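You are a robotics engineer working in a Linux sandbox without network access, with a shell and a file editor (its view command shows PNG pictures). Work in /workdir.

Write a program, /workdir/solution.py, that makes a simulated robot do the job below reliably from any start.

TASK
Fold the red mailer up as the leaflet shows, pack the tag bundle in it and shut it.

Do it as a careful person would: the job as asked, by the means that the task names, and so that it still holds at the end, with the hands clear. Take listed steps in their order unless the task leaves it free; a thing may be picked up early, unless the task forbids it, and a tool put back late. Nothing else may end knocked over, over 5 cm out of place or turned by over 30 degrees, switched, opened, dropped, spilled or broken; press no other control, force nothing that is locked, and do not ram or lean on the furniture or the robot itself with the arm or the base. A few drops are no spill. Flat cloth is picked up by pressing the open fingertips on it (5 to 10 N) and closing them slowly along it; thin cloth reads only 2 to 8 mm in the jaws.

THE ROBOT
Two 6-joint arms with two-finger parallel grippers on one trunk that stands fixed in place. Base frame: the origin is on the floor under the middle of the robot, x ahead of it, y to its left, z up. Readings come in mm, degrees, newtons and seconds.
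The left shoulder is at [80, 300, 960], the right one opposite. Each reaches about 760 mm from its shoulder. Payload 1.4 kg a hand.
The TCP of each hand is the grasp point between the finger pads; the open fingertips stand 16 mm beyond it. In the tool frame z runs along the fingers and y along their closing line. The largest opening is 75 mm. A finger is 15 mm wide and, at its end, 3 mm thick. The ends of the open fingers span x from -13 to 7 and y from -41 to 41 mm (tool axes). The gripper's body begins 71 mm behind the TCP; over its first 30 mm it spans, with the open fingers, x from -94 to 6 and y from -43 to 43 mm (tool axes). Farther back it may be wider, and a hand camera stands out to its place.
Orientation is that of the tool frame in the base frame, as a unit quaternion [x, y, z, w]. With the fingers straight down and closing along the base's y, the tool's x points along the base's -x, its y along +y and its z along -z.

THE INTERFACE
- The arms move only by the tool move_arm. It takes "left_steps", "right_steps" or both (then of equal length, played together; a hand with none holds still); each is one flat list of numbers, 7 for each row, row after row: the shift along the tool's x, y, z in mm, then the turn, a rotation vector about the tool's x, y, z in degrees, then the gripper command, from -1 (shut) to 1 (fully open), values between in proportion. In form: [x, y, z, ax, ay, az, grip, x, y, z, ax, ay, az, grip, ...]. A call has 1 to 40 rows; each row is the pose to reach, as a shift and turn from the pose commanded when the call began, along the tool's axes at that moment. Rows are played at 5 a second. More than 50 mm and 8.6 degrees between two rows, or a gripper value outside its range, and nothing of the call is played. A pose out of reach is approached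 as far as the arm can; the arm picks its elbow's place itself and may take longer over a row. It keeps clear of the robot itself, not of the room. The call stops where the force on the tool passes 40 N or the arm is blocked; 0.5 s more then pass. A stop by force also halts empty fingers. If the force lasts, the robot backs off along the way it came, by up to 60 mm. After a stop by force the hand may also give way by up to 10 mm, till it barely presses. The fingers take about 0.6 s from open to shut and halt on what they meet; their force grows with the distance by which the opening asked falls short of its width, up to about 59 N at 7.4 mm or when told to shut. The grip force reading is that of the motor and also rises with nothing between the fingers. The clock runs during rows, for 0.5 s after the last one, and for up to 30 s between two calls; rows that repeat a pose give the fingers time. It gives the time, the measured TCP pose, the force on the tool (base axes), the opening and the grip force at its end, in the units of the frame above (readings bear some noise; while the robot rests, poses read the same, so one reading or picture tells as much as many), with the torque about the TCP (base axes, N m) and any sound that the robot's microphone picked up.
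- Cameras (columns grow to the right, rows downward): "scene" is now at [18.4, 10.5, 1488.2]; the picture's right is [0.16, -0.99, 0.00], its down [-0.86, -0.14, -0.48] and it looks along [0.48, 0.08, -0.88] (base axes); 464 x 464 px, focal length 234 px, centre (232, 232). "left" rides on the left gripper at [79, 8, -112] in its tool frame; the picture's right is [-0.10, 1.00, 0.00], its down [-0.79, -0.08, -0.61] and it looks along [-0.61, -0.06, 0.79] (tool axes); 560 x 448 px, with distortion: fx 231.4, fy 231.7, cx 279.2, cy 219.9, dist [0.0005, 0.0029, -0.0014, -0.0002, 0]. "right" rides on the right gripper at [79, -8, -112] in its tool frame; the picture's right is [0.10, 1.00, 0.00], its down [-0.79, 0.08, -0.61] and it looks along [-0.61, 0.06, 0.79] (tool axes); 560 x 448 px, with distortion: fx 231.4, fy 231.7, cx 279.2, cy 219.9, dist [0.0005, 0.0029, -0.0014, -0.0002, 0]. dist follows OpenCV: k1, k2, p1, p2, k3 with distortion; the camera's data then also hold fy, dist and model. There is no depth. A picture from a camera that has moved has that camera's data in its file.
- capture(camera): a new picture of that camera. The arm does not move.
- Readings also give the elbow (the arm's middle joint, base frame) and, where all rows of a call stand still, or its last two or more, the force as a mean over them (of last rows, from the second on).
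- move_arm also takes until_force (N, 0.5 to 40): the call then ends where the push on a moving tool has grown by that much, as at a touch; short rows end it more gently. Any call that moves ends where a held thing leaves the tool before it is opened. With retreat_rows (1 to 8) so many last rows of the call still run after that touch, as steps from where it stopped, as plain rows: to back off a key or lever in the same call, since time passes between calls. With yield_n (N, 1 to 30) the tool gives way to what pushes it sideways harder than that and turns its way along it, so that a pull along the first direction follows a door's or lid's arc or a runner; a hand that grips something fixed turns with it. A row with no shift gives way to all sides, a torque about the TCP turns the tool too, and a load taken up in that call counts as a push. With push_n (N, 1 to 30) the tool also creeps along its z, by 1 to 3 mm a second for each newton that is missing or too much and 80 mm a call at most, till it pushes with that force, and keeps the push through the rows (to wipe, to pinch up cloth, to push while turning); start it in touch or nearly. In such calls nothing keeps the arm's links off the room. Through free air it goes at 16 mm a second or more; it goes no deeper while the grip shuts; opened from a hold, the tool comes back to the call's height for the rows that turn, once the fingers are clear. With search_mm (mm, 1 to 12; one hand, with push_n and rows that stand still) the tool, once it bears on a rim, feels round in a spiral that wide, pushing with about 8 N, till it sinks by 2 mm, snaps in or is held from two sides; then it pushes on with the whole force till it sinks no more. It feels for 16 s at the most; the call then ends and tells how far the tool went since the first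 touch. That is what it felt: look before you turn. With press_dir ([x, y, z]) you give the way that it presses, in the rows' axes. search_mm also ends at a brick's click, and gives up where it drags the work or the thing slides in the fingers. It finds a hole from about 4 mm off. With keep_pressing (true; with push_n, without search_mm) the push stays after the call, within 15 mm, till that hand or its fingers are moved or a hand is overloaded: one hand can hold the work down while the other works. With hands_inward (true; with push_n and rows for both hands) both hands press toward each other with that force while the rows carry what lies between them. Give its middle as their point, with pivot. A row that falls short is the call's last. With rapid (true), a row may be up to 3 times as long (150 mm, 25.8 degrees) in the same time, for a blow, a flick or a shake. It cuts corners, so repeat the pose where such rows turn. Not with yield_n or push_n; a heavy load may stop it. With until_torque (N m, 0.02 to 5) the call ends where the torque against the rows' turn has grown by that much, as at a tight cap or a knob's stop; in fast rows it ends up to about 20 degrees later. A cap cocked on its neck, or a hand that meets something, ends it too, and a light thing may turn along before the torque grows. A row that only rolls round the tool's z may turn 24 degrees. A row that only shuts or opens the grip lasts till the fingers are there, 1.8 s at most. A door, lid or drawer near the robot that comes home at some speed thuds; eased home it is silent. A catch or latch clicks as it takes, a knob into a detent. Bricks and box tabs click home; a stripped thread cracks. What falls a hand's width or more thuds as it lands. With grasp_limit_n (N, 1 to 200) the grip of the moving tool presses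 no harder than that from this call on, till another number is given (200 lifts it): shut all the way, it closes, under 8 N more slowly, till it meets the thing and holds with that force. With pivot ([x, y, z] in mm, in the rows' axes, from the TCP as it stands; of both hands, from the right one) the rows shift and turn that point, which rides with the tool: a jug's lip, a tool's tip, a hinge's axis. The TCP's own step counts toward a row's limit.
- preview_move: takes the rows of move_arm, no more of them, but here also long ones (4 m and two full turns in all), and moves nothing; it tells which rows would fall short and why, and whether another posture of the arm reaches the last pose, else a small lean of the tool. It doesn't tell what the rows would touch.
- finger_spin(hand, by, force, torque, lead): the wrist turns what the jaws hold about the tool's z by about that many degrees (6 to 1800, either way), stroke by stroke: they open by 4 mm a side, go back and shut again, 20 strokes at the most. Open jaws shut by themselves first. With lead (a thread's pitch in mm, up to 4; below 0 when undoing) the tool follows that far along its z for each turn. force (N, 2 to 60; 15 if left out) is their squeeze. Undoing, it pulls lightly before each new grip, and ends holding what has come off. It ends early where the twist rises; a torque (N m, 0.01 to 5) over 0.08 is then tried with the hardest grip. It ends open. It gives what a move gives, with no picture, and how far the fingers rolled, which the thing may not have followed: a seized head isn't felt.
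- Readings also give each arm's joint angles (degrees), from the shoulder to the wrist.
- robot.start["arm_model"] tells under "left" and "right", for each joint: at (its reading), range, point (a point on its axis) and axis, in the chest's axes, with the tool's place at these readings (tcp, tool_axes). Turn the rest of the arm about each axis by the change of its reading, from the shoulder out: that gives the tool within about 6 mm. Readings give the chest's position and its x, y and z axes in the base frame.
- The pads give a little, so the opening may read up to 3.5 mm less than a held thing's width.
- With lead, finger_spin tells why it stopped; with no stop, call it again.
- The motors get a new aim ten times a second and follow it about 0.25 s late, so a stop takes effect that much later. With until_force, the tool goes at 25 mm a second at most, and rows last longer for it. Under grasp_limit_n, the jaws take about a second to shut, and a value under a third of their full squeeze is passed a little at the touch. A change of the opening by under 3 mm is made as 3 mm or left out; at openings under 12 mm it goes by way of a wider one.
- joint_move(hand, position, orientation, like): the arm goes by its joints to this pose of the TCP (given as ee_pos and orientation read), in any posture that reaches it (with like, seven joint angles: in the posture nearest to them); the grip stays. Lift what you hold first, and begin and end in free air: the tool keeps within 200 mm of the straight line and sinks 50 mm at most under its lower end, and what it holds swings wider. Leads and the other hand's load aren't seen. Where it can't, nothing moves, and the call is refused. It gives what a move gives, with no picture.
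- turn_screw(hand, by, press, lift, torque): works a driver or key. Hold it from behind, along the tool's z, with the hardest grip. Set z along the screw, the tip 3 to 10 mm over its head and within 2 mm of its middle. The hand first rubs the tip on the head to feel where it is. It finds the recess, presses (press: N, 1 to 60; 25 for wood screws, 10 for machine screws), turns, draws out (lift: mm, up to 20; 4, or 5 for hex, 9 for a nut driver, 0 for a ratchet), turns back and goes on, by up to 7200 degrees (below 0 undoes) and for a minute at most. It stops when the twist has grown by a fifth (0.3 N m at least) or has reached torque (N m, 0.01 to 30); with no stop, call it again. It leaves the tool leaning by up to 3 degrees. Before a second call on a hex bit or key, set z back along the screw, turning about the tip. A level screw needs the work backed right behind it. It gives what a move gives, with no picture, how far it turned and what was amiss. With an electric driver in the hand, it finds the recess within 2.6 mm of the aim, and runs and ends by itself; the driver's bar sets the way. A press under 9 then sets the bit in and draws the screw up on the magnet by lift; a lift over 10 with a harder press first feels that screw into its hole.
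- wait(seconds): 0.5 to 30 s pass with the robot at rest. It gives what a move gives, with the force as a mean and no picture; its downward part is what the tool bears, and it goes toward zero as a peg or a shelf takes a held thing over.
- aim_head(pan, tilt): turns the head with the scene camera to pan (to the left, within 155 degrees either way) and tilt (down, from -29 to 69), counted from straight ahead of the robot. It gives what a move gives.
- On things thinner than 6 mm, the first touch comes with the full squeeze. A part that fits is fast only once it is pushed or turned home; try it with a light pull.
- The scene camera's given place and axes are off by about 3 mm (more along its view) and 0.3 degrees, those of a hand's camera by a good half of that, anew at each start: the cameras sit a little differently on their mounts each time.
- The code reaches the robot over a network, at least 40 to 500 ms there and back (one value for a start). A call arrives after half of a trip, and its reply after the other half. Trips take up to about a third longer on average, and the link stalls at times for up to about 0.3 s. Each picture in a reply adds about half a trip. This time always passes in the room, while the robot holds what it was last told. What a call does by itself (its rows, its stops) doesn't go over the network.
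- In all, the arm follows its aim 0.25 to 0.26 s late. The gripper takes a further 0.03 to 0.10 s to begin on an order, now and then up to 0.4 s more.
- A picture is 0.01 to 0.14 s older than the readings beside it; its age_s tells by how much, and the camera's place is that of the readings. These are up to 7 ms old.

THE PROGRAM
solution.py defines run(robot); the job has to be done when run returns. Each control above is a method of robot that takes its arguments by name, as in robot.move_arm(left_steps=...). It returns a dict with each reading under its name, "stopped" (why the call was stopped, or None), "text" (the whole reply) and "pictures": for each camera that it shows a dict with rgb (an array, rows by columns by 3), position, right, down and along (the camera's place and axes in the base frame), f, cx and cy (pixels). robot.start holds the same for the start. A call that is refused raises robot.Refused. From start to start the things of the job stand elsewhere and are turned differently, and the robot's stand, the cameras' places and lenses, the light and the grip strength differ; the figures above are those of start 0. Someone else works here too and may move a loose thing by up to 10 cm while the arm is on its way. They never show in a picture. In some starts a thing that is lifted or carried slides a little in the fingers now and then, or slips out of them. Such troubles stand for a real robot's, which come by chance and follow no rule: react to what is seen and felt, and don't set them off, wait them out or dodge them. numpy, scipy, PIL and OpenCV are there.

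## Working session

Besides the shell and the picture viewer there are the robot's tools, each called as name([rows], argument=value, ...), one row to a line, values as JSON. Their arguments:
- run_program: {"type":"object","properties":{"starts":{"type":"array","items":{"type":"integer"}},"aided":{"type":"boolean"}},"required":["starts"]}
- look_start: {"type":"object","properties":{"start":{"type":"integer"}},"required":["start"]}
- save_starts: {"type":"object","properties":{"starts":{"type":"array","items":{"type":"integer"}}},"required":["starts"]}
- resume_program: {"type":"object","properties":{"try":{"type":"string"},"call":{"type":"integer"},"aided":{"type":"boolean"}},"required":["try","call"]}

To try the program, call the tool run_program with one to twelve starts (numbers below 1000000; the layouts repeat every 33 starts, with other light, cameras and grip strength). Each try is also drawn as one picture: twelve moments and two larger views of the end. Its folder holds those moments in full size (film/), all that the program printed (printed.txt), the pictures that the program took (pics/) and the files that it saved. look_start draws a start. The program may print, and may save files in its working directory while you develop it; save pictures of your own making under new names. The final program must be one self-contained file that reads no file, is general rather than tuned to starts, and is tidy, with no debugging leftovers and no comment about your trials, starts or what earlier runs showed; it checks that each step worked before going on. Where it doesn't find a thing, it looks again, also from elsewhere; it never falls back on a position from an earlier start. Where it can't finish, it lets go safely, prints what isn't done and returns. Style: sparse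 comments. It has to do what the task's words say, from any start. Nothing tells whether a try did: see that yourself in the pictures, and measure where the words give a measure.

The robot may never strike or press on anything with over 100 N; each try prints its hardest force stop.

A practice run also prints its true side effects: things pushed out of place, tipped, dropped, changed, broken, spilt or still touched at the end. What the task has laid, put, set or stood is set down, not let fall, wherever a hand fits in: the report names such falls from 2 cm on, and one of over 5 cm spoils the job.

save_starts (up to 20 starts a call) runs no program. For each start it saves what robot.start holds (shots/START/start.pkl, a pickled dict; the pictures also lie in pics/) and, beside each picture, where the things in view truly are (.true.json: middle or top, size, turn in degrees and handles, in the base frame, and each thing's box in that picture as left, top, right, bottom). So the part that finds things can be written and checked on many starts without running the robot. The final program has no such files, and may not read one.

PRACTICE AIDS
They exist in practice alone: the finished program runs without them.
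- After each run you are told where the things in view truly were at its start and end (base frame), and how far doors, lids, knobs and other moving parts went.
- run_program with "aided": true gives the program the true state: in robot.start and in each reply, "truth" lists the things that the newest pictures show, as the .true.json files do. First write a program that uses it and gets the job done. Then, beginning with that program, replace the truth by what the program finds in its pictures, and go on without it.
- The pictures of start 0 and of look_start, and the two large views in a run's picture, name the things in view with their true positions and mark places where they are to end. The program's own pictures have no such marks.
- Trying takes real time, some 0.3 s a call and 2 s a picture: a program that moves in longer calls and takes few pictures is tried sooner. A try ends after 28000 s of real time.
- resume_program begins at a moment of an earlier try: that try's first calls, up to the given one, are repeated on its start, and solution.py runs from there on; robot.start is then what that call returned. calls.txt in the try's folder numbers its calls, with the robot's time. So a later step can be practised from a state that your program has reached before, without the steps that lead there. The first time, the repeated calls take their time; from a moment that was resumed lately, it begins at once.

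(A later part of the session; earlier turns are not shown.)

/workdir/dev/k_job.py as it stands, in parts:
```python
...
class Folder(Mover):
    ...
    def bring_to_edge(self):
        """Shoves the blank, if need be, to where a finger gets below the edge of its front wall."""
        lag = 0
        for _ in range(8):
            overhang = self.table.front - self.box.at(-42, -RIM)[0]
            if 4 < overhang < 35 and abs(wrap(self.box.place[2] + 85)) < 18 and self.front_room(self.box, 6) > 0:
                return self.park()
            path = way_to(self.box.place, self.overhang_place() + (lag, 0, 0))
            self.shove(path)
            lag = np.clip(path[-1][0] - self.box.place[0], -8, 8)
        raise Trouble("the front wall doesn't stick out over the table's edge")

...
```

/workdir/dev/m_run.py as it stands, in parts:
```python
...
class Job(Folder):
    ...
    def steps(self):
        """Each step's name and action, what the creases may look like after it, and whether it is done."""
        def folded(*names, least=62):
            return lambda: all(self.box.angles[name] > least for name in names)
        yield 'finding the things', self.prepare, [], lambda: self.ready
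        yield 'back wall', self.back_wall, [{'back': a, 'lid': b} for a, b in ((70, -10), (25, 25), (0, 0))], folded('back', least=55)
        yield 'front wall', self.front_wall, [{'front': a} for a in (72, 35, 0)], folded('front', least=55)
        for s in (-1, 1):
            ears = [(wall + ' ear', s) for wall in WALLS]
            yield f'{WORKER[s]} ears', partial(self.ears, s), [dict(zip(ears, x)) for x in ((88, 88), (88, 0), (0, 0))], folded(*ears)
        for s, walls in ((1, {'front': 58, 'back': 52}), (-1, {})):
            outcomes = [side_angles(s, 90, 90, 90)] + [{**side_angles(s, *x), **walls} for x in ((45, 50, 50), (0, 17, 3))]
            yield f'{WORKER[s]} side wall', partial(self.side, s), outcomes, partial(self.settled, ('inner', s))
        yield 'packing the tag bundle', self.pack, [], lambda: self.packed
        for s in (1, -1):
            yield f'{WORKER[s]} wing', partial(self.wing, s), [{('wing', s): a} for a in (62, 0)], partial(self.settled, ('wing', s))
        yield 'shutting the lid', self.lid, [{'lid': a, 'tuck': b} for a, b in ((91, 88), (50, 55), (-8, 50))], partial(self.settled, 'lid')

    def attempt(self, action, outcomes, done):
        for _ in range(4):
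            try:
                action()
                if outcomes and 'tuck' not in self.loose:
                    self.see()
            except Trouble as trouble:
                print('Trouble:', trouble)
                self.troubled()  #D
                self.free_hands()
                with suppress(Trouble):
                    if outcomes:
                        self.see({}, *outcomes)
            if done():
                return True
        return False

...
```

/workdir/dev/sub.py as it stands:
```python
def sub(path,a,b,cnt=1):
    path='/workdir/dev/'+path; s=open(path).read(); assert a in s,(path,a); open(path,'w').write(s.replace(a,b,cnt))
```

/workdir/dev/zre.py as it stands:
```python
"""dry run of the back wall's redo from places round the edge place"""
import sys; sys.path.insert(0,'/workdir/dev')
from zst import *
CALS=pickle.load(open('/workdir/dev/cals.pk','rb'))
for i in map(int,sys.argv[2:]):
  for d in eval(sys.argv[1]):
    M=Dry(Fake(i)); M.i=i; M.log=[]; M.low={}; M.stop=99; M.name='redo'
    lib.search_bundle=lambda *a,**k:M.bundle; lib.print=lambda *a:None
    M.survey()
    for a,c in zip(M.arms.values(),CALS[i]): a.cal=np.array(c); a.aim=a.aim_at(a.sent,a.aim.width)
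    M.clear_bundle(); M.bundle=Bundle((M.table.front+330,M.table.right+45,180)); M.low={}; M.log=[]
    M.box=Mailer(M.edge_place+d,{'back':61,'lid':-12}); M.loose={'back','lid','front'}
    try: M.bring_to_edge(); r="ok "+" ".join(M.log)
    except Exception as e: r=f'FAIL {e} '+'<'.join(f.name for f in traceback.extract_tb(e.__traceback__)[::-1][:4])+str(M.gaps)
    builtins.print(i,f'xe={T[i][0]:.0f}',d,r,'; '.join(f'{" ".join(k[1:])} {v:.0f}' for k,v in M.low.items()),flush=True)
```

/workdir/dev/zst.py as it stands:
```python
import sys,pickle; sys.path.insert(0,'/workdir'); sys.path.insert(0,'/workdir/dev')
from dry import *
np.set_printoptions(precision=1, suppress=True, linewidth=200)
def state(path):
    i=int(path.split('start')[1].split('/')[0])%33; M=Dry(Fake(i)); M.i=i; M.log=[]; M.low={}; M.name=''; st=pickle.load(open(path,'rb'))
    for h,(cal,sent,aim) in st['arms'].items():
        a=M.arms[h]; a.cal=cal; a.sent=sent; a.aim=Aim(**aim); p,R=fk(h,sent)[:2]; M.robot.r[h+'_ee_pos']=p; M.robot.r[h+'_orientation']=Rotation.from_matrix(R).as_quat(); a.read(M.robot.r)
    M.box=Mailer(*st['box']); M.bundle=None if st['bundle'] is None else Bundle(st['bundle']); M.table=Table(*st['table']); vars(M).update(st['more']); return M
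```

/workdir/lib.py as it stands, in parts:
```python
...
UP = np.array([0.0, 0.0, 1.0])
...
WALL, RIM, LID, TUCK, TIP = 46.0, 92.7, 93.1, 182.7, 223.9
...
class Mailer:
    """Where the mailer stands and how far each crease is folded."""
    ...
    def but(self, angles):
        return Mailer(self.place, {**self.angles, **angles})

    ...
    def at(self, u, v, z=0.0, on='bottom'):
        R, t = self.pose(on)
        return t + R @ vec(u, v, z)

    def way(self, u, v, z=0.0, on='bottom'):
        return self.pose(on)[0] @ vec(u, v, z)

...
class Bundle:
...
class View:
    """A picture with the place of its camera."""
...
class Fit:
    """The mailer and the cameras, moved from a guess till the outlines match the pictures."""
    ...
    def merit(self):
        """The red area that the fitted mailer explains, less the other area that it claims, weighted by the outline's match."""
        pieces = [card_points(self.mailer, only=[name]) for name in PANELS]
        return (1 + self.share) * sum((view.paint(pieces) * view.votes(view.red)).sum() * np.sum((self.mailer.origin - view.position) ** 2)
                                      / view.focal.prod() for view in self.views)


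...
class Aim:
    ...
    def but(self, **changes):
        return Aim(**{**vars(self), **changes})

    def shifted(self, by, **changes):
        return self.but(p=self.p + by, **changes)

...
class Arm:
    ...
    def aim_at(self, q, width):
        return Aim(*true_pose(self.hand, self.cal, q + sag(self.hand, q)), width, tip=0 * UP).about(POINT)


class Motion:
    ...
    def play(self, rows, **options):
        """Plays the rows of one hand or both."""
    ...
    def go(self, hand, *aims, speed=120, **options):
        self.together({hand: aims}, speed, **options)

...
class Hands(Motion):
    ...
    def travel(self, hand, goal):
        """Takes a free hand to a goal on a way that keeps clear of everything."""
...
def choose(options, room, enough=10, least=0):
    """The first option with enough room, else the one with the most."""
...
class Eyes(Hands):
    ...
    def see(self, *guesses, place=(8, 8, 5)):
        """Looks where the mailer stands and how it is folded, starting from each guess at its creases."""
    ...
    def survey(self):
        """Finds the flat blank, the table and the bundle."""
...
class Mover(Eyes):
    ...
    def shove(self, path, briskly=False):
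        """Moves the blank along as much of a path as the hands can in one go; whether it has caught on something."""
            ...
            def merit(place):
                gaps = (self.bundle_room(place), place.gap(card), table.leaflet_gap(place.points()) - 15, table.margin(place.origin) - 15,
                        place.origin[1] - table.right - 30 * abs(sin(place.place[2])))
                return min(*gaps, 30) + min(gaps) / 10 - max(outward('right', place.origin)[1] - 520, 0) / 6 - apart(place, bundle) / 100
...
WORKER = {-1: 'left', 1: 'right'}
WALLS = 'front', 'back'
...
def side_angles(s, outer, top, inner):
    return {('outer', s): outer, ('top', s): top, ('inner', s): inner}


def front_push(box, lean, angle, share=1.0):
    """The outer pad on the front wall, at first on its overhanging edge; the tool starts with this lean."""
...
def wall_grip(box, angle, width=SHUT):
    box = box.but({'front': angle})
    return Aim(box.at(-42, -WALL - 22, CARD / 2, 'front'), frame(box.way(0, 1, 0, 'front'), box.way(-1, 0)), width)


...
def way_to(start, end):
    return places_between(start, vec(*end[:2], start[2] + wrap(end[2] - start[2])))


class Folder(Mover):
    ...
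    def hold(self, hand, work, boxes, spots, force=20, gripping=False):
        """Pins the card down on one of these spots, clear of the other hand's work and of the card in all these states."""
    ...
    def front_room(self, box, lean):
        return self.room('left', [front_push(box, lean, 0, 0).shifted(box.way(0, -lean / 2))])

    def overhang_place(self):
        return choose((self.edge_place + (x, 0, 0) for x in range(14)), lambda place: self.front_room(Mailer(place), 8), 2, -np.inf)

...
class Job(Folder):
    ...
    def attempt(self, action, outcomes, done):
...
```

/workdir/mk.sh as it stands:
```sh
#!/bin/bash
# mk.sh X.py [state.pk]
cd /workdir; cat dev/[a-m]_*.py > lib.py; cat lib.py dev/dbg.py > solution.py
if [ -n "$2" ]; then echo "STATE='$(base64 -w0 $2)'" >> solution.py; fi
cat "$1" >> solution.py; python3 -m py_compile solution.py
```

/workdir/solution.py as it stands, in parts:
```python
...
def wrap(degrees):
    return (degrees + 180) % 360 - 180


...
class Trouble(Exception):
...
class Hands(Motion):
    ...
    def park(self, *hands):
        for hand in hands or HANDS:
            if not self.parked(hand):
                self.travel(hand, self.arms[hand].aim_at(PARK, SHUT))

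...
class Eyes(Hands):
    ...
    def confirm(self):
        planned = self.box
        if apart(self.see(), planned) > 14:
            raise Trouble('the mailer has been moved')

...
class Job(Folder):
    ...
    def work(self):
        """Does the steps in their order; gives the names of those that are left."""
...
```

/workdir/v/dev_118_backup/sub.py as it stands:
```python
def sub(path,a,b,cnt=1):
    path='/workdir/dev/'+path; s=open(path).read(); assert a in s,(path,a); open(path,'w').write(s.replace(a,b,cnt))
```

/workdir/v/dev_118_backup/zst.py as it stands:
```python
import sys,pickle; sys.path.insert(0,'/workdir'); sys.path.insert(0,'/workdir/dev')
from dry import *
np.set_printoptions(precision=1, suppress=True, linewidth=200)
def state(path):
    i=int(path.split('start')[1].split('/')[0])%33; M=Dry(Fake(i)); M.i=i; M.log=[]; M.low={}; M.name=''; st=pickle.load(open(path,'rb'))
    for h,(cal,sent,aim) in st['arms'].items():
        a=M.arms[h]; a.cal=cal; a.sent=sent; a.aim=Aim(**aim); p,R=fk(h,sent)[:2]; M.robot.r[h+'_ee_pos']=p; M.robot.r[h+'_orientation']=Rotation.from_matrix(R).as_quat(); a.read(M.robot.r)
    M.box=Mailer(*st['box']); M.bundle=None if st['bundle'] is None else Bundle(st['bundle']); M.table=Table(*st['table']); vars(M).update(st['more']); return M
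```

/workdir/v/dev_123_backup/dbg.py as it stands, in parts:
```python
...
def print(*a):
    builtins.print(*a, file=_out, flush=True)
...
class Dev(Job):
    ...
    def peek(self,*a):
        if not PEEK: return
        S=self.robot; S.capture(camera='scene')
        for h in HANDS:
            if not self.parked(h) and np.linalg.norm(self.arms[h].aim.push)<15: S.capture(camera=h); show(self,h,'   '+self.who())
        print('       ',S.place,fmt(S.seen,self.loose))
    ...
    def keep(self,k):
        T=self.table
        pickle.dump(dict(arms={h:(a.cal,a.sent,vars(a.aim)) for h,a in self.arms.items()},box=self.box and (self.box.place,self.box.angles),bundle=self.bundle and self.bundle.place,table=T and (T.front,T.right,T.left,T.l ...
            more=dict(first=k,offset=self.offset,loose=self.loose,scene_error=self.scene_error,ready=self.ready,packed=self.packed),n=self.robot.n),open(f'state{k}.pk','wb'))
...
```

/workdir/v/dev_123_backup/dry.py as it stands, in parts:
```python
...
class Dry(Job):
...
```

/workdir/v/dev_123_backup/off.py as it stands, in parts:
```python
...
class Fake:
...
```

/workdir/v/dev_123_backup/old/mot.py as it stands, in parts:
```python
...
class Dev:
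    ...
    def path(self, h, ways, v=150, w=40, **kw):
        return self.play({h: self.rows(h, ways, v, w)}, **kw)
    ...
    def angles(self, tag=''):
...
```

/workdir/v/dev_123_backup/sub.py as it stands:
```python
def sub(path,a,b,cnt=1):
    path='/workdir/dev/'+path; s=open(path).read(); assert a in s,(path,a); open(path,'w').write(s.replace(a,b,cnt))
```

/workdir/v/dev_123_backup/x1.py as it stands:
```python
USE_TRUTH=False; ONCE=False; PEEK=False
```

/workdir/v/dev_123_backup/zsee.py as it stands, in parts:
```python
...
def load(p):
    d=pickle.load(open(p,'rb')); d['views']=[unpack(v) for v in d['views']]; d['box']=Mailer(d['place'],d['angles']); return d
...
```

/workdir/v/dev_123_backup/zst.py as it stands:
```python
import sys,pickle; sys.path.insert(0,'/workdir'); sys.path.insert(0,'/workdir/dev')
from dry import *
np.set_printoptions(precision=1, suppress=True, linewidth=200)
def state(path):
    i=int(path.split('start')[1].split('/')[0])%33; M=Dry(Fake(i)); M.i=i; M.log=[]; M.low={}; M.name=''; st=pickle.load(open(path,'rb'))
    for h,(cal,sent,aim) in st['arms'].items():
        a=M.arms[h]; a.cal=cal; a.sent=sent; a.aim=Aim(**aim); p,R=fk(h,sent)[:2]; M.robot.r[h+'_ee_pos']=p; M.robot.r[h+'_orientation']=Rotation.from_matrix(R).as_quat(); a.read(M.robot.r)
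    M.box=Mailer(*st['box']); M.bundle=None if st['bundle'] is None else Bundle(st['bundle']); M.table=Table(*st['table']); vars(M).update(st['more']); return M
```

```bash
cd /workdir && export OMP_NUM_THREADS=1; cat > dev/zq2.py <<'EOF'
import sys; sys.path.insert(0,'/workdir/dev')
from zst import *
CALS=pickle.load(open('/workdir/dev/cals.pk','rb'))
for i in (0,4,24,27):
    M=Dry(Fake(i)); M.i=i; M.log=[]; M.low={}; M.stop=99; M.name='redo'
    M.survey()
    for a,c in zip(M.arms.values(),CALS[i]): a.cal=np.array(c); a.aim=a.aim_at(a.sent,a.aim.width)
    g=M.overhang_place(); builtins.print(i,M.table.front,g,M.table.front-Mailer(g).at(-42,-RIM)[0],[round(M.front_room(Mailer(g),l),1) for l in (6,8,10,12,16)],M.gaps)
    if i==27:
        M.box=Mailer(M.edge_place+(18,2,-2),{'back':61,'lid':-12}); M.bundle=Bundle((M.table.front+330,M.table.right+45,180)); M.log=[]
        for k in range(3):
            M.shove(way_to(M.box.place,g)); builtins.print(M.box.place,M.log,M.low)
EOF
python3 dev/zq2.py; grep -v OK v/mc_old_?.txt | grep xe= | cut -c1-150; wc -l v/mc_old_?.txt
```

```text
0 221.75904977396448 [309.8 100.  -80. ] 10.584902166242756 [np.float64(5.9), np.float64(2.6), np.float64(-0.5), np.float64(-3.4), np.float64(-6.3)] [ 30.  442.9 242.8 326.9  -6.3  25.3  62.1  99.  297.7]
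4 219.6552255750707 [311.7 100.  -80. ] 6.584902166242756 [np.float64(5.8), np.float64(2.3), np.float64(-0.9), np.float64(-4.0), np.float64(-8.3)] [ 29.6 434.8 241.5 312.2  -8.3  25.3  62.1  99.  313.7]
24 220.5805200343038 [309.6 100.  -80. ] 9.584902166242756 [np.float64(5.6), np.float64(2.3), np.float64(-0.9), np.float64(-3.8), np.float64(-6.9)] [ 29.5 430.7 246.4 331.6  -6.9  24.   62.1  99.  338.7]
27 219.27666707786017 [305.3 100.  -80. ] 12.584902166242756 [np.float64(5.9), np.float64(2.7), np.float64(-0.3), np.float64(-3.1), np.float64(-5.9)] [ 32.4 430.8 243.6 318.5  -5.9  23.1  62.1  99.  327.7]
[305.3 100.  -80. ] ['.'] {}
[305.3 100.  -80. ] ['.', '.'] {}
[305.3 100.  -80. ] ['.', '.', '.'] {}
  23 v/mc_old_a.txt
  23 v/mc_old_b.txt
  46 total
```

```bash
cd /workdir && python3 - <<'EOF'
import sys; sys.path.insert(0,'/workdir/dev')
from sub import sub
sub('k_job.py', '''        for _ in range(8):
            overhang = self.table.front - self.box.at(-42, -RIM)[0]
            if 4 < overhang < 35 and abs(wrap(self.box.place[2] + 85)) < 18 and self.front_room(self.box, 6) > 0:
                return self.park()
''', '''        for _ in range(8):
            self.park()
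            overhang = self.table.front - self.box.at(-42, -RIM)[0]
            if 4 < overhang < 35 and abs(wrap(self.box.place[2] + 85)) < 18 and self.front_room(self.box, 6) > 0:
                return
''')
EOF
./mk.sh dev/x1.py; cp v/final_123.py solution.py; export OMP_NUM_THREADS=1; timeout 280 python3 dev/zre.py "[(18,2,-2),(80,0,0),(20,-80,10),(-8,0,0)]" 27 4
cat > dev/x5.py <<'EOF'
USE_TRUTH=False; ONCE=False; PEEK=True; STOP=5
def main(M,S):
    real=M.lock_side; n=[0]
    def lock(s,held):
        n[0]+=1
        if n[0]==1: raise Trouble('injected')
        return real(s,held)
    M.lock_side=lock
    M.attempt=lambda action,outcomes,done,at=M.attempt: (M.keep(50), at(action,outcomes,done))[1]
    rs=M.raise_walls; k=[0]
    def raise_walls(s):
        k[0]+=1
        if k[0]==2: M.keep(5); raise SystemExit
        rs(s)
    M.raise_walls=raise_walls
    try: print('left:',M.work())
    except SystemExit: pass
EOF
./mk.sh dev/x5.py runs/126_start2566/state5.pk; grep "== 5" runs/126_start2566/out.txt
```

```text
27 xe=219 (18, 2, -2) ok . 
27 xe=219 (80, 0, 0) ok . . . z2 . 
27 xe=219 (20, -80, 10) ok . 
27 xe=219 (-8, 0, 0) ok . 
4 xe=220 (18, 2, -2) ok . drag l bodyH 1
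4 xe=220 (80, 0, 0) ok . . . drag l bodyH 2
4 xe=220 (20, -80, 10) ok . 
4 xe=220 (-8, 0, 0) ok . drag l bodyH 2
== 5 right side wall call 201 t=390 cpu=18
```

resume_program(try="126_start2566", call=201, aided=true)

```text
start 2566: the program ran to its end; ended at 470 s after 61 calls; force stops 0; side effects: none; picture: runs/129_start2566/film.png
truly, at the start (base frame, mm): red mailer middle [528.0, 80.0, 741.0], turned 56.0 degrees; tag bundle middle [631.0, -77.0, 751.0], turned -162.0 degrees; red mailer inside top [524.0, 82.0, 742.0], turned 56.0 degrees; red mailer tuck flap middle [360.0, 194.0, 741.0], turned to -0.0 degrees (shut 90.0, open 0.0); red mailer right lid wing middle [463.0, 232.0, 741.0], turned to 0.0 degrees (shut 90.0, open 0.0); red mailer lid middle [413.0, 157.0, 741.0], turned to -0.0 degrees (shut 90.0, open 0.0)
truly, at the end (base frame, mm): red mailer middle [411.0, 73.0, 741.0], turned -91.0 degrees; tag bundle middle [631.0, -77.0, 751.0], turned -162.0 degrees; red mailer inside top [415.0, 73.0, 742.0], turned -91.0 degrees; red mailer left inner wall middle [412.0, 228.0, 742.0], turned to -0.0 degrees (shut 90.0, open 0.0); red mailer left front ear middle [376.0, 151.0, 768.0], turned to 93.0 degrees (shut 90.0, open 0.0); red mailer left outer wall middle [412.0, 177.0, 741.0], turned to 0.7 degrees (shut 90.0, open 0.0); red mailer left lid wing middle [506.0, 161.0, 820.0], turned to 0.1 degrees (shut 90.0, open 0.0); red mailer left back ear middle [448.0, 151.0, 769.0], turned to 89.7 degrees (shut 90.0, open 0.0)
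truly, parts that move: red mailer tuck flap turns from 90 (shut) to 0 (open) degrees: -0 at the start, -0 to 5.4 on the way, 1.1 at the end; red mailer right lid wing turns from 90 (shut) to 0 (open) degrees: 0 at the start, -0.1 to 0.1 on the way, -0.1 at the end; red mailer lid turns from 90 (shut) to 0 (open) degrees: -0 at the start, -44.1 to 35 on the way, -17.3 at the end; red mailer back wall turns from 90 (shut) to 0 (open) degrees: -0 at the start, -0.1 to 140.1 on the way, 66.8 at the end; red mailer left back ear turns from 90 (shut) to 0 (open) degrees: 0 at the start, -3.5 to 93.2 on the way, 89.7 at the end; red mailer left lid wing turns from 90 (shut) to 0 (open) degrees: 0 at the start, 0 to 0.1 on the way, 0.1 at the end; red mailer left outer wall turns from 90 (shut) to 0 (open) degrees: -0 at the start, -0 to 0.7 on the way, 0.7 at the end; red mailer left wall top turns from 90 (shut) to 0 (open) degrees: -0 at the start, -0 to 0.2 on the way, 0.2 at the end
```

```bash
cd /workdir && cp v/final_123.py solution.py; grep -v "alongs\|raise_walls" runs/129*/out.txt | cut -c1-190; ls runs/129*/pics/*.png | xargs -n1 basename | tail -12 | tr '\n' ' '; tail -1 runs/129*/calls.txt
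```

```text
== 5 right side wall call 201 t=390 cpu=1
    slant 28 20
 247 lift_side slr [411.  74. -91.] e[ 0.7 -0.8 -0.3] 0.91/520 front=92 back=89 lid=-18 Lfe=93 Lbe=92 Ro=-1 Rt=21 Ri=5 Rfe=98/92 Rbe=91
252    press_walls l at[-76.   -1.8  40.8] err[ 2.  -0.4  2. ] push[-2.4 -1.6 -9.7] F[-0.3 -0.8 -7.3] w29.6
253    press_walls r at[49.7 -7.5 61.1] err[ 0.6 -1.5  1. ] push[-1.4  0.3 -5.2] F[-4.1  2.6 -2. ] w55.7
        [411.  73. -91.] front=89 back=87 lid=-18 Lfe=96 Lbe=92 Ro=91 Rt=56 Ri=15 Rfe=92 Rbe=90
256    roll_side l at[-76.   -1.9  40.7] err[ 2.  -0.5  1.9] push[-2.5 -2.3 -9.5] F[ 0.  -0.9 -7.3] w29.6
257    roll_side r at[55.2 -8.  19.3] err[-5.2 -2.  -1.8] push[ 1.3  0.4 -3.5] F[-3.9  2.7 -1. ] w42.3
        [411.  73. -91.] front=88 back=87 lid=-18 Lfe=96 Lbe=92 Ro=90 Rt=103 Ri=43 Rfe=91 Rbe=90
Trouble: injected
    257 lock:2252 < side:1868 < attempt:2095 [ 39.  207.5 139.3 126.1  78.7 122.9  31.2  18.2 233.5]
 262 attempt s [410.  75. -91.] e[0.6 0.2 0.2] 0.88/324 front=90? back=66? lid=-15? Lfe=93 Lbe=91 Ro=51? Rt=89? Ri=89? Rfe=90? Rbe=65?
== end call 262 t=470 cpu=4
278_scene.png 279_left.png 284_scene.png 285_left.png 286_right.png 290_scene.png 291_left.png 292_right.png 294_scene.png 295_left.png 296_right.png 301_scene.png 262 470.0 s capture
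```

```bash
cd /workdir && python3 - <<'EOF'
import cv2,numpy as np
R='runs/129_start2566/'
a=cv2.imread(R+'pics/301_scene.png')[170:290,180:330]; a=cv2.resize(a,(560,448),interpolation=cv2.INTER_CUBIC)
b=cv2.rotate(cv2.imread(R+'pics/296_right.png'),cv2.ROTATE_180)
f=cv2.imread(R+'film.png'); print(f.shape)
cv2.imwrite('v/a.png',cv2.convertScaleAbs(np.hstack([a,b]),alpha=1.5))
EOF
```

```text
(1000, 1280, 3)
```

View /workdir/v/a.png

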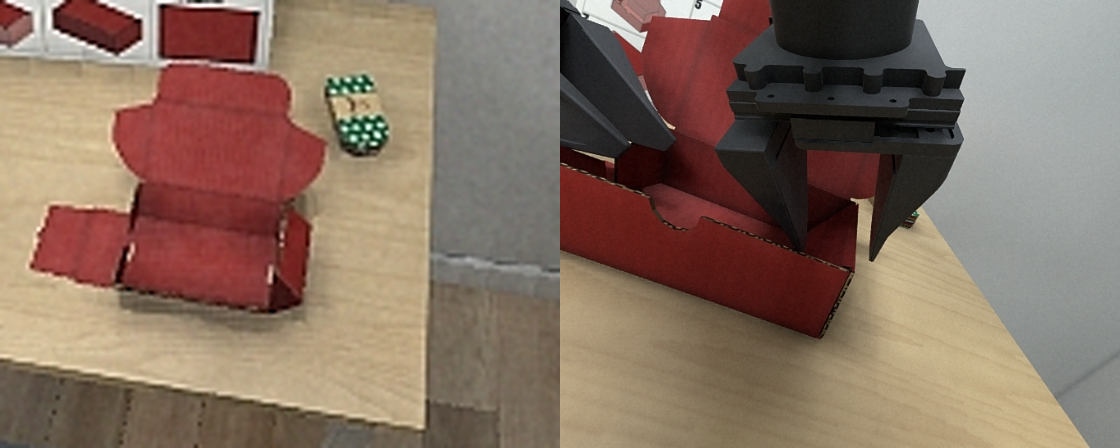

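```bash
cd /workdir && cat dev/zsee.py; cat > dev/zq3.py <<'EOF'
import sys,pickle; sys.path.insert(0,'/workdir')
from lib import *
d=pickle.load(open(sys.argv[1],'rb'))
def unpack(p):
    v=View(dict(rgb=cv2.imdecode(p['jpg'],1),position=p['position'],right=p['axes'][:,0],down=p['axes'][:,1],along=p['axes'][:,2],f=p['focal'][0],fy=p['focal'][1],cx=p['centre'][0],cy=p['centre'][1],dist=p['dist']))
    v.hidden=np.unpackbits(p['hidden'])[:v.red.size].reshape(v.red.shape); return v
V=[unpack(p) for p in d['views']]; box=Mailer(d['place'],d['angles']); K=['front','back','lid',('outer',1),('top',1),('inner',1),('front ear',1),('back ear',1)]
for g in list(d['guesses'])+[{**side_angles(1,*x),'front':f,'back':b} for x in((48,55,45),(48,55,25),(50,70,60)) for f,b in ((66,64),(75,66))]:
    f=Fit(V,box.but(g),d['doubt']); print([round(box.but(g).angles[k]) for k in K[:2]+K[3:6]],'->',f.mailer.place.round(),[round(f.mailer.angles[k]) for k in K],round(f.share,2),round(f.merit()))
EOF
python3 dev/zq3.py runs/129_start2566/see262.pk
```

```text
import sys,pickle; sys.path.insert(0,'/workdir')
from lib import *
np.set_printoptions(precision=1,suppress=True,linewidth=200)
def short(n): return n if isinstance(n,str) else 'LR'[n[1]>0]+''.join(w[0] for w in n[0].split())
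def unpack(d):
    v=View(dict(rgb=cv2.imdecode(d['jpg'],1),right=d['axes'][:,0],down=d['axes'][:,1],along=d['axes'][:,2],position=d['position'],f=d['focal'][0],fy=d['focal'][1],cx=d['centre'][0],cy=d['centre'][1],dist=d['dist']))
    v.hidden=np.unpackbits(d['hidden'])[:v.red.size].reshape(v.red.shape); v.camera=d['camera']; return v
def load(p):
    d=pickle.load(open(p,'rb')); d['views']=[unpack(v) for v in d['views']]; d['box']=Mailer(d['place'],d['angles']); return d
def draw(v,m,size=420):
    img=v.rgb.astype(np.uint8).copy(); px=v.project(card_points(m)); c=np.nanmean(px,0); r=max(np.nanmax(np.abs(px-c))*1.25,30); r=min(r,300); k=size/(2*r)
    A=np.array([[k,0,size/2-k*c[0]],[0,k,size/2-k*c[1]]]); img=cv2.warpAffine(np.clip(img*1.5,0,255).astype(np.uint8),A,(size,size),flags=cv2.INTER_CUBIC)
    for p in outline(v,m)[2]: cv2.circle(img,tuple((A@np.r_[p,1]).astype(int)),1,(0,255,255),-1)
    return img
if __name__=='__main__':
    d=load(sys.argv[1]); ims=[]
    for g in d['guesses'] or [{}]:
        f=Fit(d['views'],d['box'].but(g),d['doubt']); print({short(k):a for k,a in g.items()},f.mailer.place,f'{f.share:.2f}/{f.matched} cover {f.merit():.3f}',' '.join(f'{short(k)}={f.mailer.angles[k]:.0f}' for k in CREASES if k in d['loose']))
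        ims.append(np.vstack([draw(v,f.mailer,320) for v in f.views]))
    print(d['true'],{short(k):a for k,a in d['seen'].items() if k in d['loose']})
    cv2.imwrite('v/a.png',np.hstack(ims)[...,::-1])
[90, 90, 90, 90, 90] -> [410.  75. -91.] [90, 66, -15, 51, 89, 89, 90, 65] 0.88 87725
[90, 90, 90, 90, 90] -> [410.  75. -91.] [90, 66, -15, 51, 89, 89, 90, 65] 0.88 87725
[58, 52, 45, 50, 50] -> [410.  75. -91.] [65, 67, -17, 51, 42, 36, 90, 90] 0.87 87103
[58, 52, 0, 17, 3] -> [410.  75. -91.] [54, 65, -13, 52, 23, 5, 90, 33] 0.74 76565
[66, 64, 48, 55, 45] -> [410.  75. -91.] [67, 66, -16, 51, 42, 34, 90, 90] 0.9 88835
[75, 66, 48, 55, 45] -> [410.  75. -91.] [74, 66, -17, 51, 42, 34, 90, 90] 0.91 89297
[66, 64, 48, 55, 25] -> [410.  75. -91.] [56, 66, -16, 51, 52, 22, 90, 90] 0.85 83512
[75, 66, 48, 55, 25] -> [410.  75. -91.] [74, 66, -16, 51, 52, 22, 90, 90] 0.9 88828
[66, 64, 50, 70, 60] -> [410.  75. -91.] [67, 66, -16, 51, 44, 34, 90, 89] 0.89 88166
[75, 66, 50, 70, 60] -> [410.  75. -91.] [74, 66, -16, 51, 42, 35, 90, 90] 0.91 88888
```

```bash
cd /workdir && python3 - <<'EOF'
import sys; sys.path.insert(0,'/workdir/dev')
from sub import sub
sub('m_run.py', '''        yield 'back wall', self.back_wall, [{'back': a, 'lid': b} for a, b in ((70, -10), (25, 25), (0, 0))], folded('back', least=55)
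        yield 'front wall', self.front_wall, [{'front': a} for a in (72, 35, 0)], folded('front', least=55)
        for s in (-1, 1):
            ears = [(wall + ' ear', s) for wall in WALLS]
            yield f'{WORKER[s]} ears', partial(self.ears, s), [dict(zip(ears, x)) for x in ((88, 88), (88, 0), (0, 0))], folded(*ears)
        for s, walls in ((1, {'front': 58, 'back': 52}), (-1, {})):
            outcomes = [side_angles(s, 90, 90, 90)] + [{**side_angles(s, *x), **walls} for x in ((45, 50, 50), (0, 17, 3))]
            yield f'{WORKER[s]} side wall', partial(self.side, s), outcomes, partial(self.settled, ('inner', s))
        yield 'packing the tag bundle', self.pack, [], lambda: self.packed
        for s in (1, -1):
            yield f'{WORKER[s]} wing', partial(self.wing, s), [{('wing', s): a} for a in (62, 0)], partial(self.settled, ('wing', s))
        yield 'shutting the lid', self.lid, [{'lid': a, 'tuck': b} for a, b in ((91, 88), (50, 55), (-8, 50))], partial(self.settled, 'lid')
''', '''        yield 'back wall', self.back_wall, states(('back', 'lid'), (), (70, -10), (25, 25), (0, 0)), folded('back', least=55)
        yield 'front wall', self.front_wall, states(('front',), (), (72,), (35,), (0,)), folded('front', least=55)
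        for s in (-1, 1):
            ears = [(wall + ' ear', s) for wall in WALLS]
            yield f'{WORKER[s]} ears', partial(self.ears, s), states(ears, (), (88, 88), (88, 0), (0, 0)), folded(*ears)
        for s in (1, -1):
            outcomes = states([*side_angles(s, 0, 0, 0), *WALLS], (48, 50, 40, 68, 65), (0, 17, 3, 66, 64), (0, 0, 0, 55, 50))
            yield f'{WORKER[s]} side wall', partial(self.side, s), outcomes, partial(self.settled, ('inner', s))
        yield 'packing the tag bundle', self.pack, [], lambda: self.packed
        for s in (1, -1):
            yield f'{WORKER[s]} wing', partial(self.wing, s), states([('wing', s)], (), (62,), (0,)), partial(self.settled, ('wing', s))
        yield 'shutting the lid', self.lid, states(('lid', 'tuck'), (), (91, 88), (50, 55), (-8, 50)), partial(self.settled, 'lid')
''')
sub('m_run.py', '''            return lambda: all(self.box.angles[name] > least for name in names)
''', '''            return lambda: all(self.box.angles[name] > least for name in names)

        def states(names, *options):
            return [dict(zip(names, angles)) for angles in options]
''')
sub('m_run.py', '''                        self.see({}, *outcomes)
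''', '''                        self.see(*({name: outcome[name] for name in self.loose & set(outcome)} for outcome in outcomes))
''')
sub('m_run.py', "what the creases may look like after it, and whether", "what the creases may look like if it breaks off, and whether")
EOF
cat > dev/x6.py <<'EOF'
USE_TRUTH=False; ONCE=False; PEEK=True; STOP=6
def main(M,S):
    M.box=M.box.but({('back ear',1):90})
    M.see(*list(M.steps())[5][2])
    real=M.lock_side; n=[0]
    def lock(s,held):
        if s<0:
            n[0]+=1
            if n[0]==1: raise Trouble('injected')
        return real(s,held)
    M.lock_side=lock
    print('left:',M.work())
EOF
./mk.sh dev/x6.py runs/129_start2566/state5.pk
```

```text
(no output)
```

resume_program(try="129_start2566", call=262, aided=true)

```text
start 2566: the program ran to its end; ended at 604 s after 83 calls; force stops 0; side effects: none; picture: runs/130_start2566/film.png
truly, at the start (base frame, mm): red mailer middle [528.0, 80.0, 741.0], turned 56.0 degrees; tag bundle middle [631.0, -77.0, 751.0], turned -162.0 degrees; red mailer inside top [524.0, 82.0, 742.0], turned 56.0 degrees; red mailer tuck flap middle [360.0, 194.0, 741.0], turned to -0.0 degrees (shut 90.0, open 0.0); red mailer right lid wing middle [463.0, 232.0, 741.0], turned to 0.0 degrees (shut 90.0, open 0.0); red mailer lid middle [413.0, 157.0, 741.0], turned to -0.0 degrees (shut 90.0, open 0.0)
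truly, at the end (base frame, mm): red mailer middle [408.0, 73.0, 741.0], turned -90.0 degrees; tag bundle middle [631.0, -77.0, 751.0], turned -162.0 degrees; red mailer inside top [412.0, 73.0, 742.0], turned -90.0 degrees; red mailer left wall top middle [409.0, 152.0, 788.0], turned to 85.7 degrees (shut 90.0, open 0.0); red mailer left lid wing middle [470.0, 162.0, 832.0], turned to 0.1 degrees (shut 90.0, open 0.0); red mailer left front ear middle [382.0, 152.0, 763.0], turned to 89.4 degrees (shut 90.0, open 0.0); red mailer left outer wall middle [409.0, 154.0, 765.0], turned to 89.4 degrees (shut 90.0, open 0.0); red mailer left inner wall middle [409.0, 149.0, 766.0], turned to 93.4 degrees (shut 90.0, open 0.0)
truly, parts that move: red mailer tuck flap turns from 90 (shut) to 0 (open) degrees: -0 at the start, -0 to 1.3 on the way, 1.1 at the end; red mailer right lid wing turns from 90 (shut) to 0 (open) degrees: 0 at the start, -0.1 to 0 on the way, -0.1 at the end; red mailer lid turns from 90 (shut) to 0 (open) degrees: -0 at the start, -18.6 to -0 on the way, -18.3 at the end; red mailer left inner wall turns from 90 (shut) to 0 (open) degrees: -0 at the start, -0 to 110.4 on the way, 93.4 at the end; red mailer left wall top turns from 90 (shut) to 0 (open) degrees: 0.2 at the start, 0.2 to 101.7 on the way, 85.7 at the end; red mailer left outer wall turns from 90 (shut) to 0 (open) degrees: 0.2 at the start, -0.1 to 90.6 on the way, 89.4 at the end; red mailer back wall turns from 90 (shut) to 0 (open) degrees: 49.5 at the start, 48.6 to 92.3 on the way, 89.4 at the end; red mailer front wall turns from 90 (shut) to 0 (open) degrees: 57 at the start, 57 to 90.6 on the way, 89.4 at the end
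```

```bash
cd /workdir && cp v/final_123.py solution.py; grep -v "alongs" runs/130*/out.txt | cut -c1-150
```

```text
 263 main s [410.  75. -91.] e[ 0.4  0.2 -0.1] 0.87/315 front=64? back=67? lid=-17? Lfe=93? Lbe=91? Ro=50? Rt=44? Ri=32? Rfe=90? Rbe=90?
== 5 right side wall call 263 t=470 cpu=1
 266 raise_walls sl [410.  74. -91.] e[ 0.2 -0.5 -0.1] 0.91/452 front=69 back=67 lid=-17 Lfe=93 Lbe=92 Ro=51 Rt=44? Ri=33/20 Rfe=90 Rbe=89
 270 raise_walls sl [410.  74. -90.] e[ 0.  -0.2  0.1] 0.92/371 front=76 back=72 lid=-19 Lfe=93 Lbe=92 Ro=51? Rt=44? Ri=35/20 Rfe=90 Rbe=89
 273 raise_walls sl [410.  75. -90.] e[0.1 0.5 0.1] 0.93/368 front=90 back=88 lid=-17 Lfe=93 Lbe=92 Ro=50 Rt=44? Ri=34/20 Rfe=95/89 Rbe=98/88
    slant 28 18
278    press_walls l at[-74.3  -2.5  42.2] err[ 2.2 -1.   2.2] push[ -2.3  -1.  -11.3] F[  0.8  -2.8 -10.1] w33.9
279    press_walls r at[46.1 -6.6 61.3] err[-3.  -0.6  1.1] push[-0.3  0.4 -2.9] F[-3.6  2.9 -1.5] w55.7
        [411.  73. -91.] front=87 back=86 lid=-18 Lfe=96 Lbe=92 Ro=74 Rt=70 Ri=23 Rfe=89 Rbe=88
282    roll_side l at[-74.3  -2.6  42.1] err[ 2.2 -1.1  2.1] push[ -2.3  -1.  -11.1] F[  0.4  -1.6 -10.9] w33.9
283    roll_side r at[55.1 -8.5 17.2] err[-5.4 -2.5 -3.9] push[ 1.5 -0.1 -1.4] F[-4.8  3.7 -1.3] w42.3
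        [411.  73. -91.] front=87 back=88 lid=-18 Lfe=96 Lbe=92 Ro=87 Rt=68 Ri=80 Rfe=89 Rbe=89
287    lock_side l at[-74.3  -2.7  42.1] err[ 2.2 -1.2  2.1] push[ -2.5  -1.  -11.2] F[ 0.1 -0.7 -9.4] w33.9
288    lock_side r at[74.7 -6.3 22.2] err[-0.5 -0.3 -0.3] push[-0.8  0.2  1. ] F[ 1.7 -1.5 -3.9] w13.0
        [411.  74. -90.] front=87 back=88 lid=-18 Lfe=98 Lbe=94 Ro=90 Rt=76 Ri=104 Rfe=90 Rbe=90
   ! 289 ['heard: click']
291    lock_side l at[-74.2  -2.8  41.9] err[ 2.3 -1.3  2. ] push[ -2.6  -1.2 -10.8] F[ 0.4 -1.3 -9.3] w33.9
292    lock_side r at[77.2 -4.7 21.2] err[ 2.   1.3 10.7] push[  1.8   2.6 -12.3] F[ -1.7   4.7 -12.4] w14.2
        [411.  74. -90.] front=87 back=88 lid=-18 Lfe=98 Lbe=94 Ro=90 Rt=87 Ri=93 Rfe=90 Rbe=90
 298 attempt s [410.  75. -90.] e[ 0.1 -0.4 -0.1] 0.97/344 lid=-18? Lfe=93 Lbe=92
== 6 left side wall call 298 t=519 cpu=2
 301 steady sr [411.  74. -90.] e[ 1.2 -0.8 -0.3] 0.94/421 lid=-18 Lo=1? Lt=-0? Li=-0? Lfe=107/93 Lbe=95/90
 304 steady sr [410.  76. -90.] e[ 0.1  0.6 -0.3] 0.95/379 lid=-18 Lo=1? Lt=1? Li=-1? Lfe=114/93 Lbe=92
    slant 28 16
 311 lift_side slr [409.  75. -90.] e[-0.5  0.1  0.1] 0.95/556 lid=-18? Lo=-1 Lt=25/20 Li=1/6 Lfe=115/93 Lbe=91
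316    roll_side l at[-54.7  -8.5  18.5] err[ 5.8 -2.5 -2.6] push[-1.4  0.4 -1.8] F[ 2.4  2.9 -1.8] w42.3
        [411.  74. -90.] lid=-18 Lo=90 Lt=102 Li=47 Lfe=92 Lbe=90
Trouble: injected
    316 lock:2258 < side:1868 < attempt:2098 [ 35.8 230.5 150.9 124.7  79.2 135.   31.2  19.8 227. ]
 321 attempt s [407.  75. -90.] e[ 0.4 -0.1  0.2] 0.96/370 lid=-18? Lo=50 Lt=53 Li=22 Lfe=90 Lbe=90
 324 steady sr [407.  74. -90.] e[ 0.4 -0.7 -0. ] 0.92/426 lid=-18 Lo=50 Lt=53? Li=22 Lfe=96/89 Lbe=90
 327 steady sr [406.  75. -90.] e[-0.3  0.  -0. ] 0.94/390 lid=-18 Lo=50 Lt=56? Li=22 Lfe=89 Lbe=95/89
    slant 28 15
332    roll_side l at[-53.3  -9.8  18.5] err[ 7.1 -3.8 -2.5] push[-2.2  1.2 -3.8] F[ 2.4  1.9 -2.6] w41.8
        [407.  74. -90.] lid=-18 Lo=87 Lt=64 Li=84 Lfe=89 Lbe=89
336    lock_side l at[-74.7  -6.6  23.4] err[ 0.5 -0.6  0.9] push[ 0.2  1.  -1.6] F[ 1.8  2.6 -1.8] w13.0
        [408.  73. -90.] lid=-18 Lo=90 Lt=70 Li=110 Lfe=90 Lbe=90
   ! 337 ['heard: click']
339    lock_side l at[-77.4  -5.7  19.7] err[-2.2  0.3  9.2] push[ -3.2   7.5 -20.9] F[ -1.9   6.  -18.6] w15.1
        [408.  73. -90.] lid=-18 Lo=90 Lt=87 Li=93 Lfe=90 Lbe=90
 345 attempt s [407.  75. -90.] e[-0.5 -0.  -0. ] 0.99/337 lid=-18?
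left: []
== end call 345 t=604 cpu=4
```

```bash
cd /workdir
grep "== 2" runs/106_start24/out.txt runs/094_start4/out.txt; cat > dev/x7.py <<'EOF'
USE_TRUTH=False; ONCE=True; PEEK=True; STOP=2
def main(M,S):
    self=M; hand='left'; self.loose.add('front')
    lean = choose(range(16, 5, -1), partial(self.front_room, self.box), 1); print('lean',lean)
    def push(angle, share=1.0): return front_push(self.box, lean, angle, share)
    self.hold('right', [push(a) for a in range(0, 141, 20)] + [wall_grip(self.box, 88)], [self.box.but({'front': a}) for a in (90, 140)], [(40, 22), (55, 10)], 24)
    start = front_push(self.see(), lean, 0, 0).shifted(self.box.way(0, -lean / 2))
    self.travel(hand, start.shifted(self.box.way(0, 12, 30)))
    self.go(hand, start.shifted(UP * 14), start, speed=35); self.peek()
    self.go(hand, push(0), speed=35); self.peek()
    for rows in ((0,0,2.5,5),(7.5,10),(12.5,15),(17.5,20),(22.5,25,27.5,30)):
        self.play({hand:[push(a) for a in rows]}); self.peek()
EOF
./mk.sh dev/x7.py runs/106_start24/state2.pk; python3 -c "
import pickle; s=pickle.load(open('runs/106_start24/state2.pk','rb')); print(s['n'],len(s['arms']['left'][0]),s['table'],s['more'].keys())"
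```

```text
runs/106_start24/out.txt:== 2 front wall call 135 t=233 cpu=13
runs/094_start4/out.txt:== 2 front wall call 140 t=233 cpu=12
135 17 (np.int64(216), np.int64(-272), np.int64(404), array([ 592., -158.])) dict_keys(['first', 'offset', 'loose', 'scene_error', 'ready', 'packed'])
```

resume_program(try="106_start24", call=135, aided=true)

```text
start 24: the program ran to its end; ended at 257 s after 29 calls; force stops 0; side effects: tag mailer is still touched; picture: runs/131_start24/film.png
truly, at the start (base frame, mm): red mailer middle [335.0, 23.0, 741.0], turned -57.0 degrees; tag bundle middle [492.0, -140.0, 751.0], turned -151.0 degrees; red mailer inside top [339.0, 25.0, 742.0], turned -57.0 degrees; red mailer left back ear middle [338.0, 142.0, 741.0], turned to 0.0 degrees (shut 90.0, open 0.0); red mailer left lid wing middle [402.0, 174.0, 741.0], turned to 0.0 degrees (shut 90.0, open 0.0); red mailer left outer wall middle [278.0, 110.0, 741.0], turned to -0.0 degrees (shut 90.0, open 0.0); red mailer left wall top middle [263.0, 131.0, 741.0], turned to -0.0 degrees (shut 90.0, open 0.0); red mailer left inner wall middle [250.0, 152.0, 741.0], turned to -0.0 degrees (shut 90.0, open 0.0); red mailer back wall middle [393.0, 61.0, 741.0], turned to -0.0 degrees (shut 90.0, open 0.0); red mailer lid middle [450.0, 99.0, 741.0], turned to -0.0 degrees (shut 90.0, open 0.0); red mailer tuck flap middle [505.0, 135.0, 741.0], turned to -0.0 degrees (shut 90.0, open 0.0); red mailer left front ear middle [225.0, 67.0, 741.0], turned to -0.0 degrees (shut 90.0, open 0.0); red mailer front wall middle [278.0, -15.0, 741.0], turned to 0.0 degrees (shut 90.0, open 0.0); red mailer right lid wing middle [501.0, 25.0, 741.0], turned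 to 0.0 degrees (shut 90.0, open 0.0); red mailer right back ear middle [446.0, -22.0, 741.0], turned to 0.0 degrees (shut 90.0, open 0.0); red mailer right outer wall middle [393.0, -64.0, 741.0], turned to -0.0 degrees (shut 90.0, open 0.0)
truly, at the end (base frame, mm): red mailer middle [312.0, 101.0, 741.0], turned -80.0 degrees; tag bundle middle [578.0, -229.0, 751.0], turned -180.0 degrees; red mailer inside top [316.0, 102.0, 742.0], turned -80.0 degrees; red mailer right outer wall middle [330.0, -2.0, 741.0], turned to 0.0 degrees (shut 90.0, open 0.0); red mailer right back ear middle [385.0, 14.0, 760.0], turned to -1.0 degrees (shut 90.0, open 0.0); red mailer front wall middle [244.0, 89.0, 741.0], turned to 0.6 degrees (shut 90.0, open 0.0); red mailer right wall top middle [334.0, -28.0, 741.0], turned to 0.3 degrees (shut 90.0, open 0.0); red mailer left front ear middle [229.0, 186.0, 742.0], turned to 0.9 degrees (shut 90.0, open 0.0); red mailer back wall middle [369.0, 110.0, 762.0], turned to 61.7 degrees (shut 90.0, open 0.0); red mailer right front ear middle [262.0, -7.0, 741.0], turned to 0.0 degrees (shut 90.0, open 0.0); red mailer right inner wall middle [338.0, -52.0, 741.0], turned to 0.3 degrees (shut 90.0, open 0.0); red mailer left outer wall middle [295.0, 204.0, 741.0], turned to 0.5 degrees (shut 90.0, open 0.0); red mailer right lid wing middle [426.0, 29.0, 816.0], turned to -0.2 degrees (shut 90.0, open 0.0); red mailer left wall top middle [291.0, 229.0, 741.0], turned to 0.2 degrees (shut 90.0, open 0.0); red mailer left back ear middle [352.0, 207.0, 760.0], turned to -1.0 degrees (shut 90.0, open 0.0); red mailer lid middle [410.0, 117.0, 815.0], turned to -14.7 degrees (shut 90.0, open 0.0)
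truly, parts that move: red mailer left back ear turns from 90 (shut) to 0 (open) degrees: 0 at the start, -4.1 to 0.1 on the way, -1 at the end; red mailer left lid wing turns from 90 (shut) to 0 (open) degrees: 0 at the start, 0 to 0.1 on the way, 0.1 at the end; red mailer left outer wall turns from 90 (shut) to 0 (open) degrees: -0 at the start, -0 to 0.8 on the way, 0.5 at the end; red mailer left wall top turns from 90 (shut) to 0 (open) degrees: -0 at the start, -0 to 0.2 on the way, 0.2 at the end; red mailer left inner wall turns from 90 (shut) to 0 (open) degrees: -0 at the start, -0 to -0 on the way, 0 at the end; red mailer back wall turns from 90 (shut) to 0 (open) degrees: -0 at the start, -0 to 140.4 on the way, 61.7 at the end; red mailer lid turns from 90 (shut) to 0 (open) degrees: -0 at the start, -44.7 to 46.3 on the way, -14.7 at the end; red mailer tuck flap turns from 90 (shut) to 0 (open) degrees: -0 at the start, -0 to 4.8 on the way, 1.4 at the end
```

```bash
cd /workdir && cp v/final_123.py solution.py; cat runs/131*/out.txt | cut -c1-150; python3 sheet.py 131 '*_left' -c 4 -s 1.4 -r 150,100,400,330
```

```text
lean 6
 138 hold sr [307.  98. -79.] e[ 0.2 -0.3 -0.1] 0.95/437 front=0 back=66 lid=-13
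 142 main sr [307.  98. -79.] e[-0.2 -0.3 -0.1] 0.90/360 front=1 back=61 lid=-14
146    main l at[-41.9 -96.5  -2.4] err[-0.3 -2.4  0.7] push[ 0.2  0.7 -3. ] F[-0.1 -1.4 -2.3] w74.5
        [311. 100. -79.] back=62 lid=-14
149    main l at[-41.6 -92.   -2.8] err[ 0.  -0.9  0.4] push[-0.1  4.  -1.7] F[ 2.2  4.2 -1.2] w74.9
        [311. 100. -79.] back=62 lid=-14
152    main l at[-41.8 -91.4   0.6] err[-0.2 -0.5 -0.2] push[-0.3  4.5  1.3] F[-3.1  1.8  2.5] w74.9
        [311. 100. -79.] front=4 back=62 lid=-14
155    main l at[-41.7 -91.    4.4] err[-0.1 -0.6 -0.3] push[-0.2  4.4  2. ] F[-3.  -0.1  3.1] w74.9
        [311. 100. -79.] front=9 back=62 lid=-14
158    main l at[-41.8 -89.8   7.3] err[-0.2 -0.3 -1.3] push[-0.7  4.2  5.9] F[-2.1  0.1  3.2] w74.9
        [311. 100. -79.] front=13 back=62 lid=-14
161    main l at[-41.6 -89.2  11.4] err[ 0.1 -1.  -1. ] push[-0.1  4.2  5.6] F[-2.8 -0.2  4. ] w74.9
        [311. 100. -80.] front=15 back=62 lid=-14
164    main l at[-38.9 -76.2  18.6] err[ 2.7  8.6 -1. ] push[-0.1  0.9  7.9] F[-1.3 -0.4  3.3] w71.8
        [312. 101. -80.] back=62 lid=-15
== end call 164 t=257 cpu=2
```

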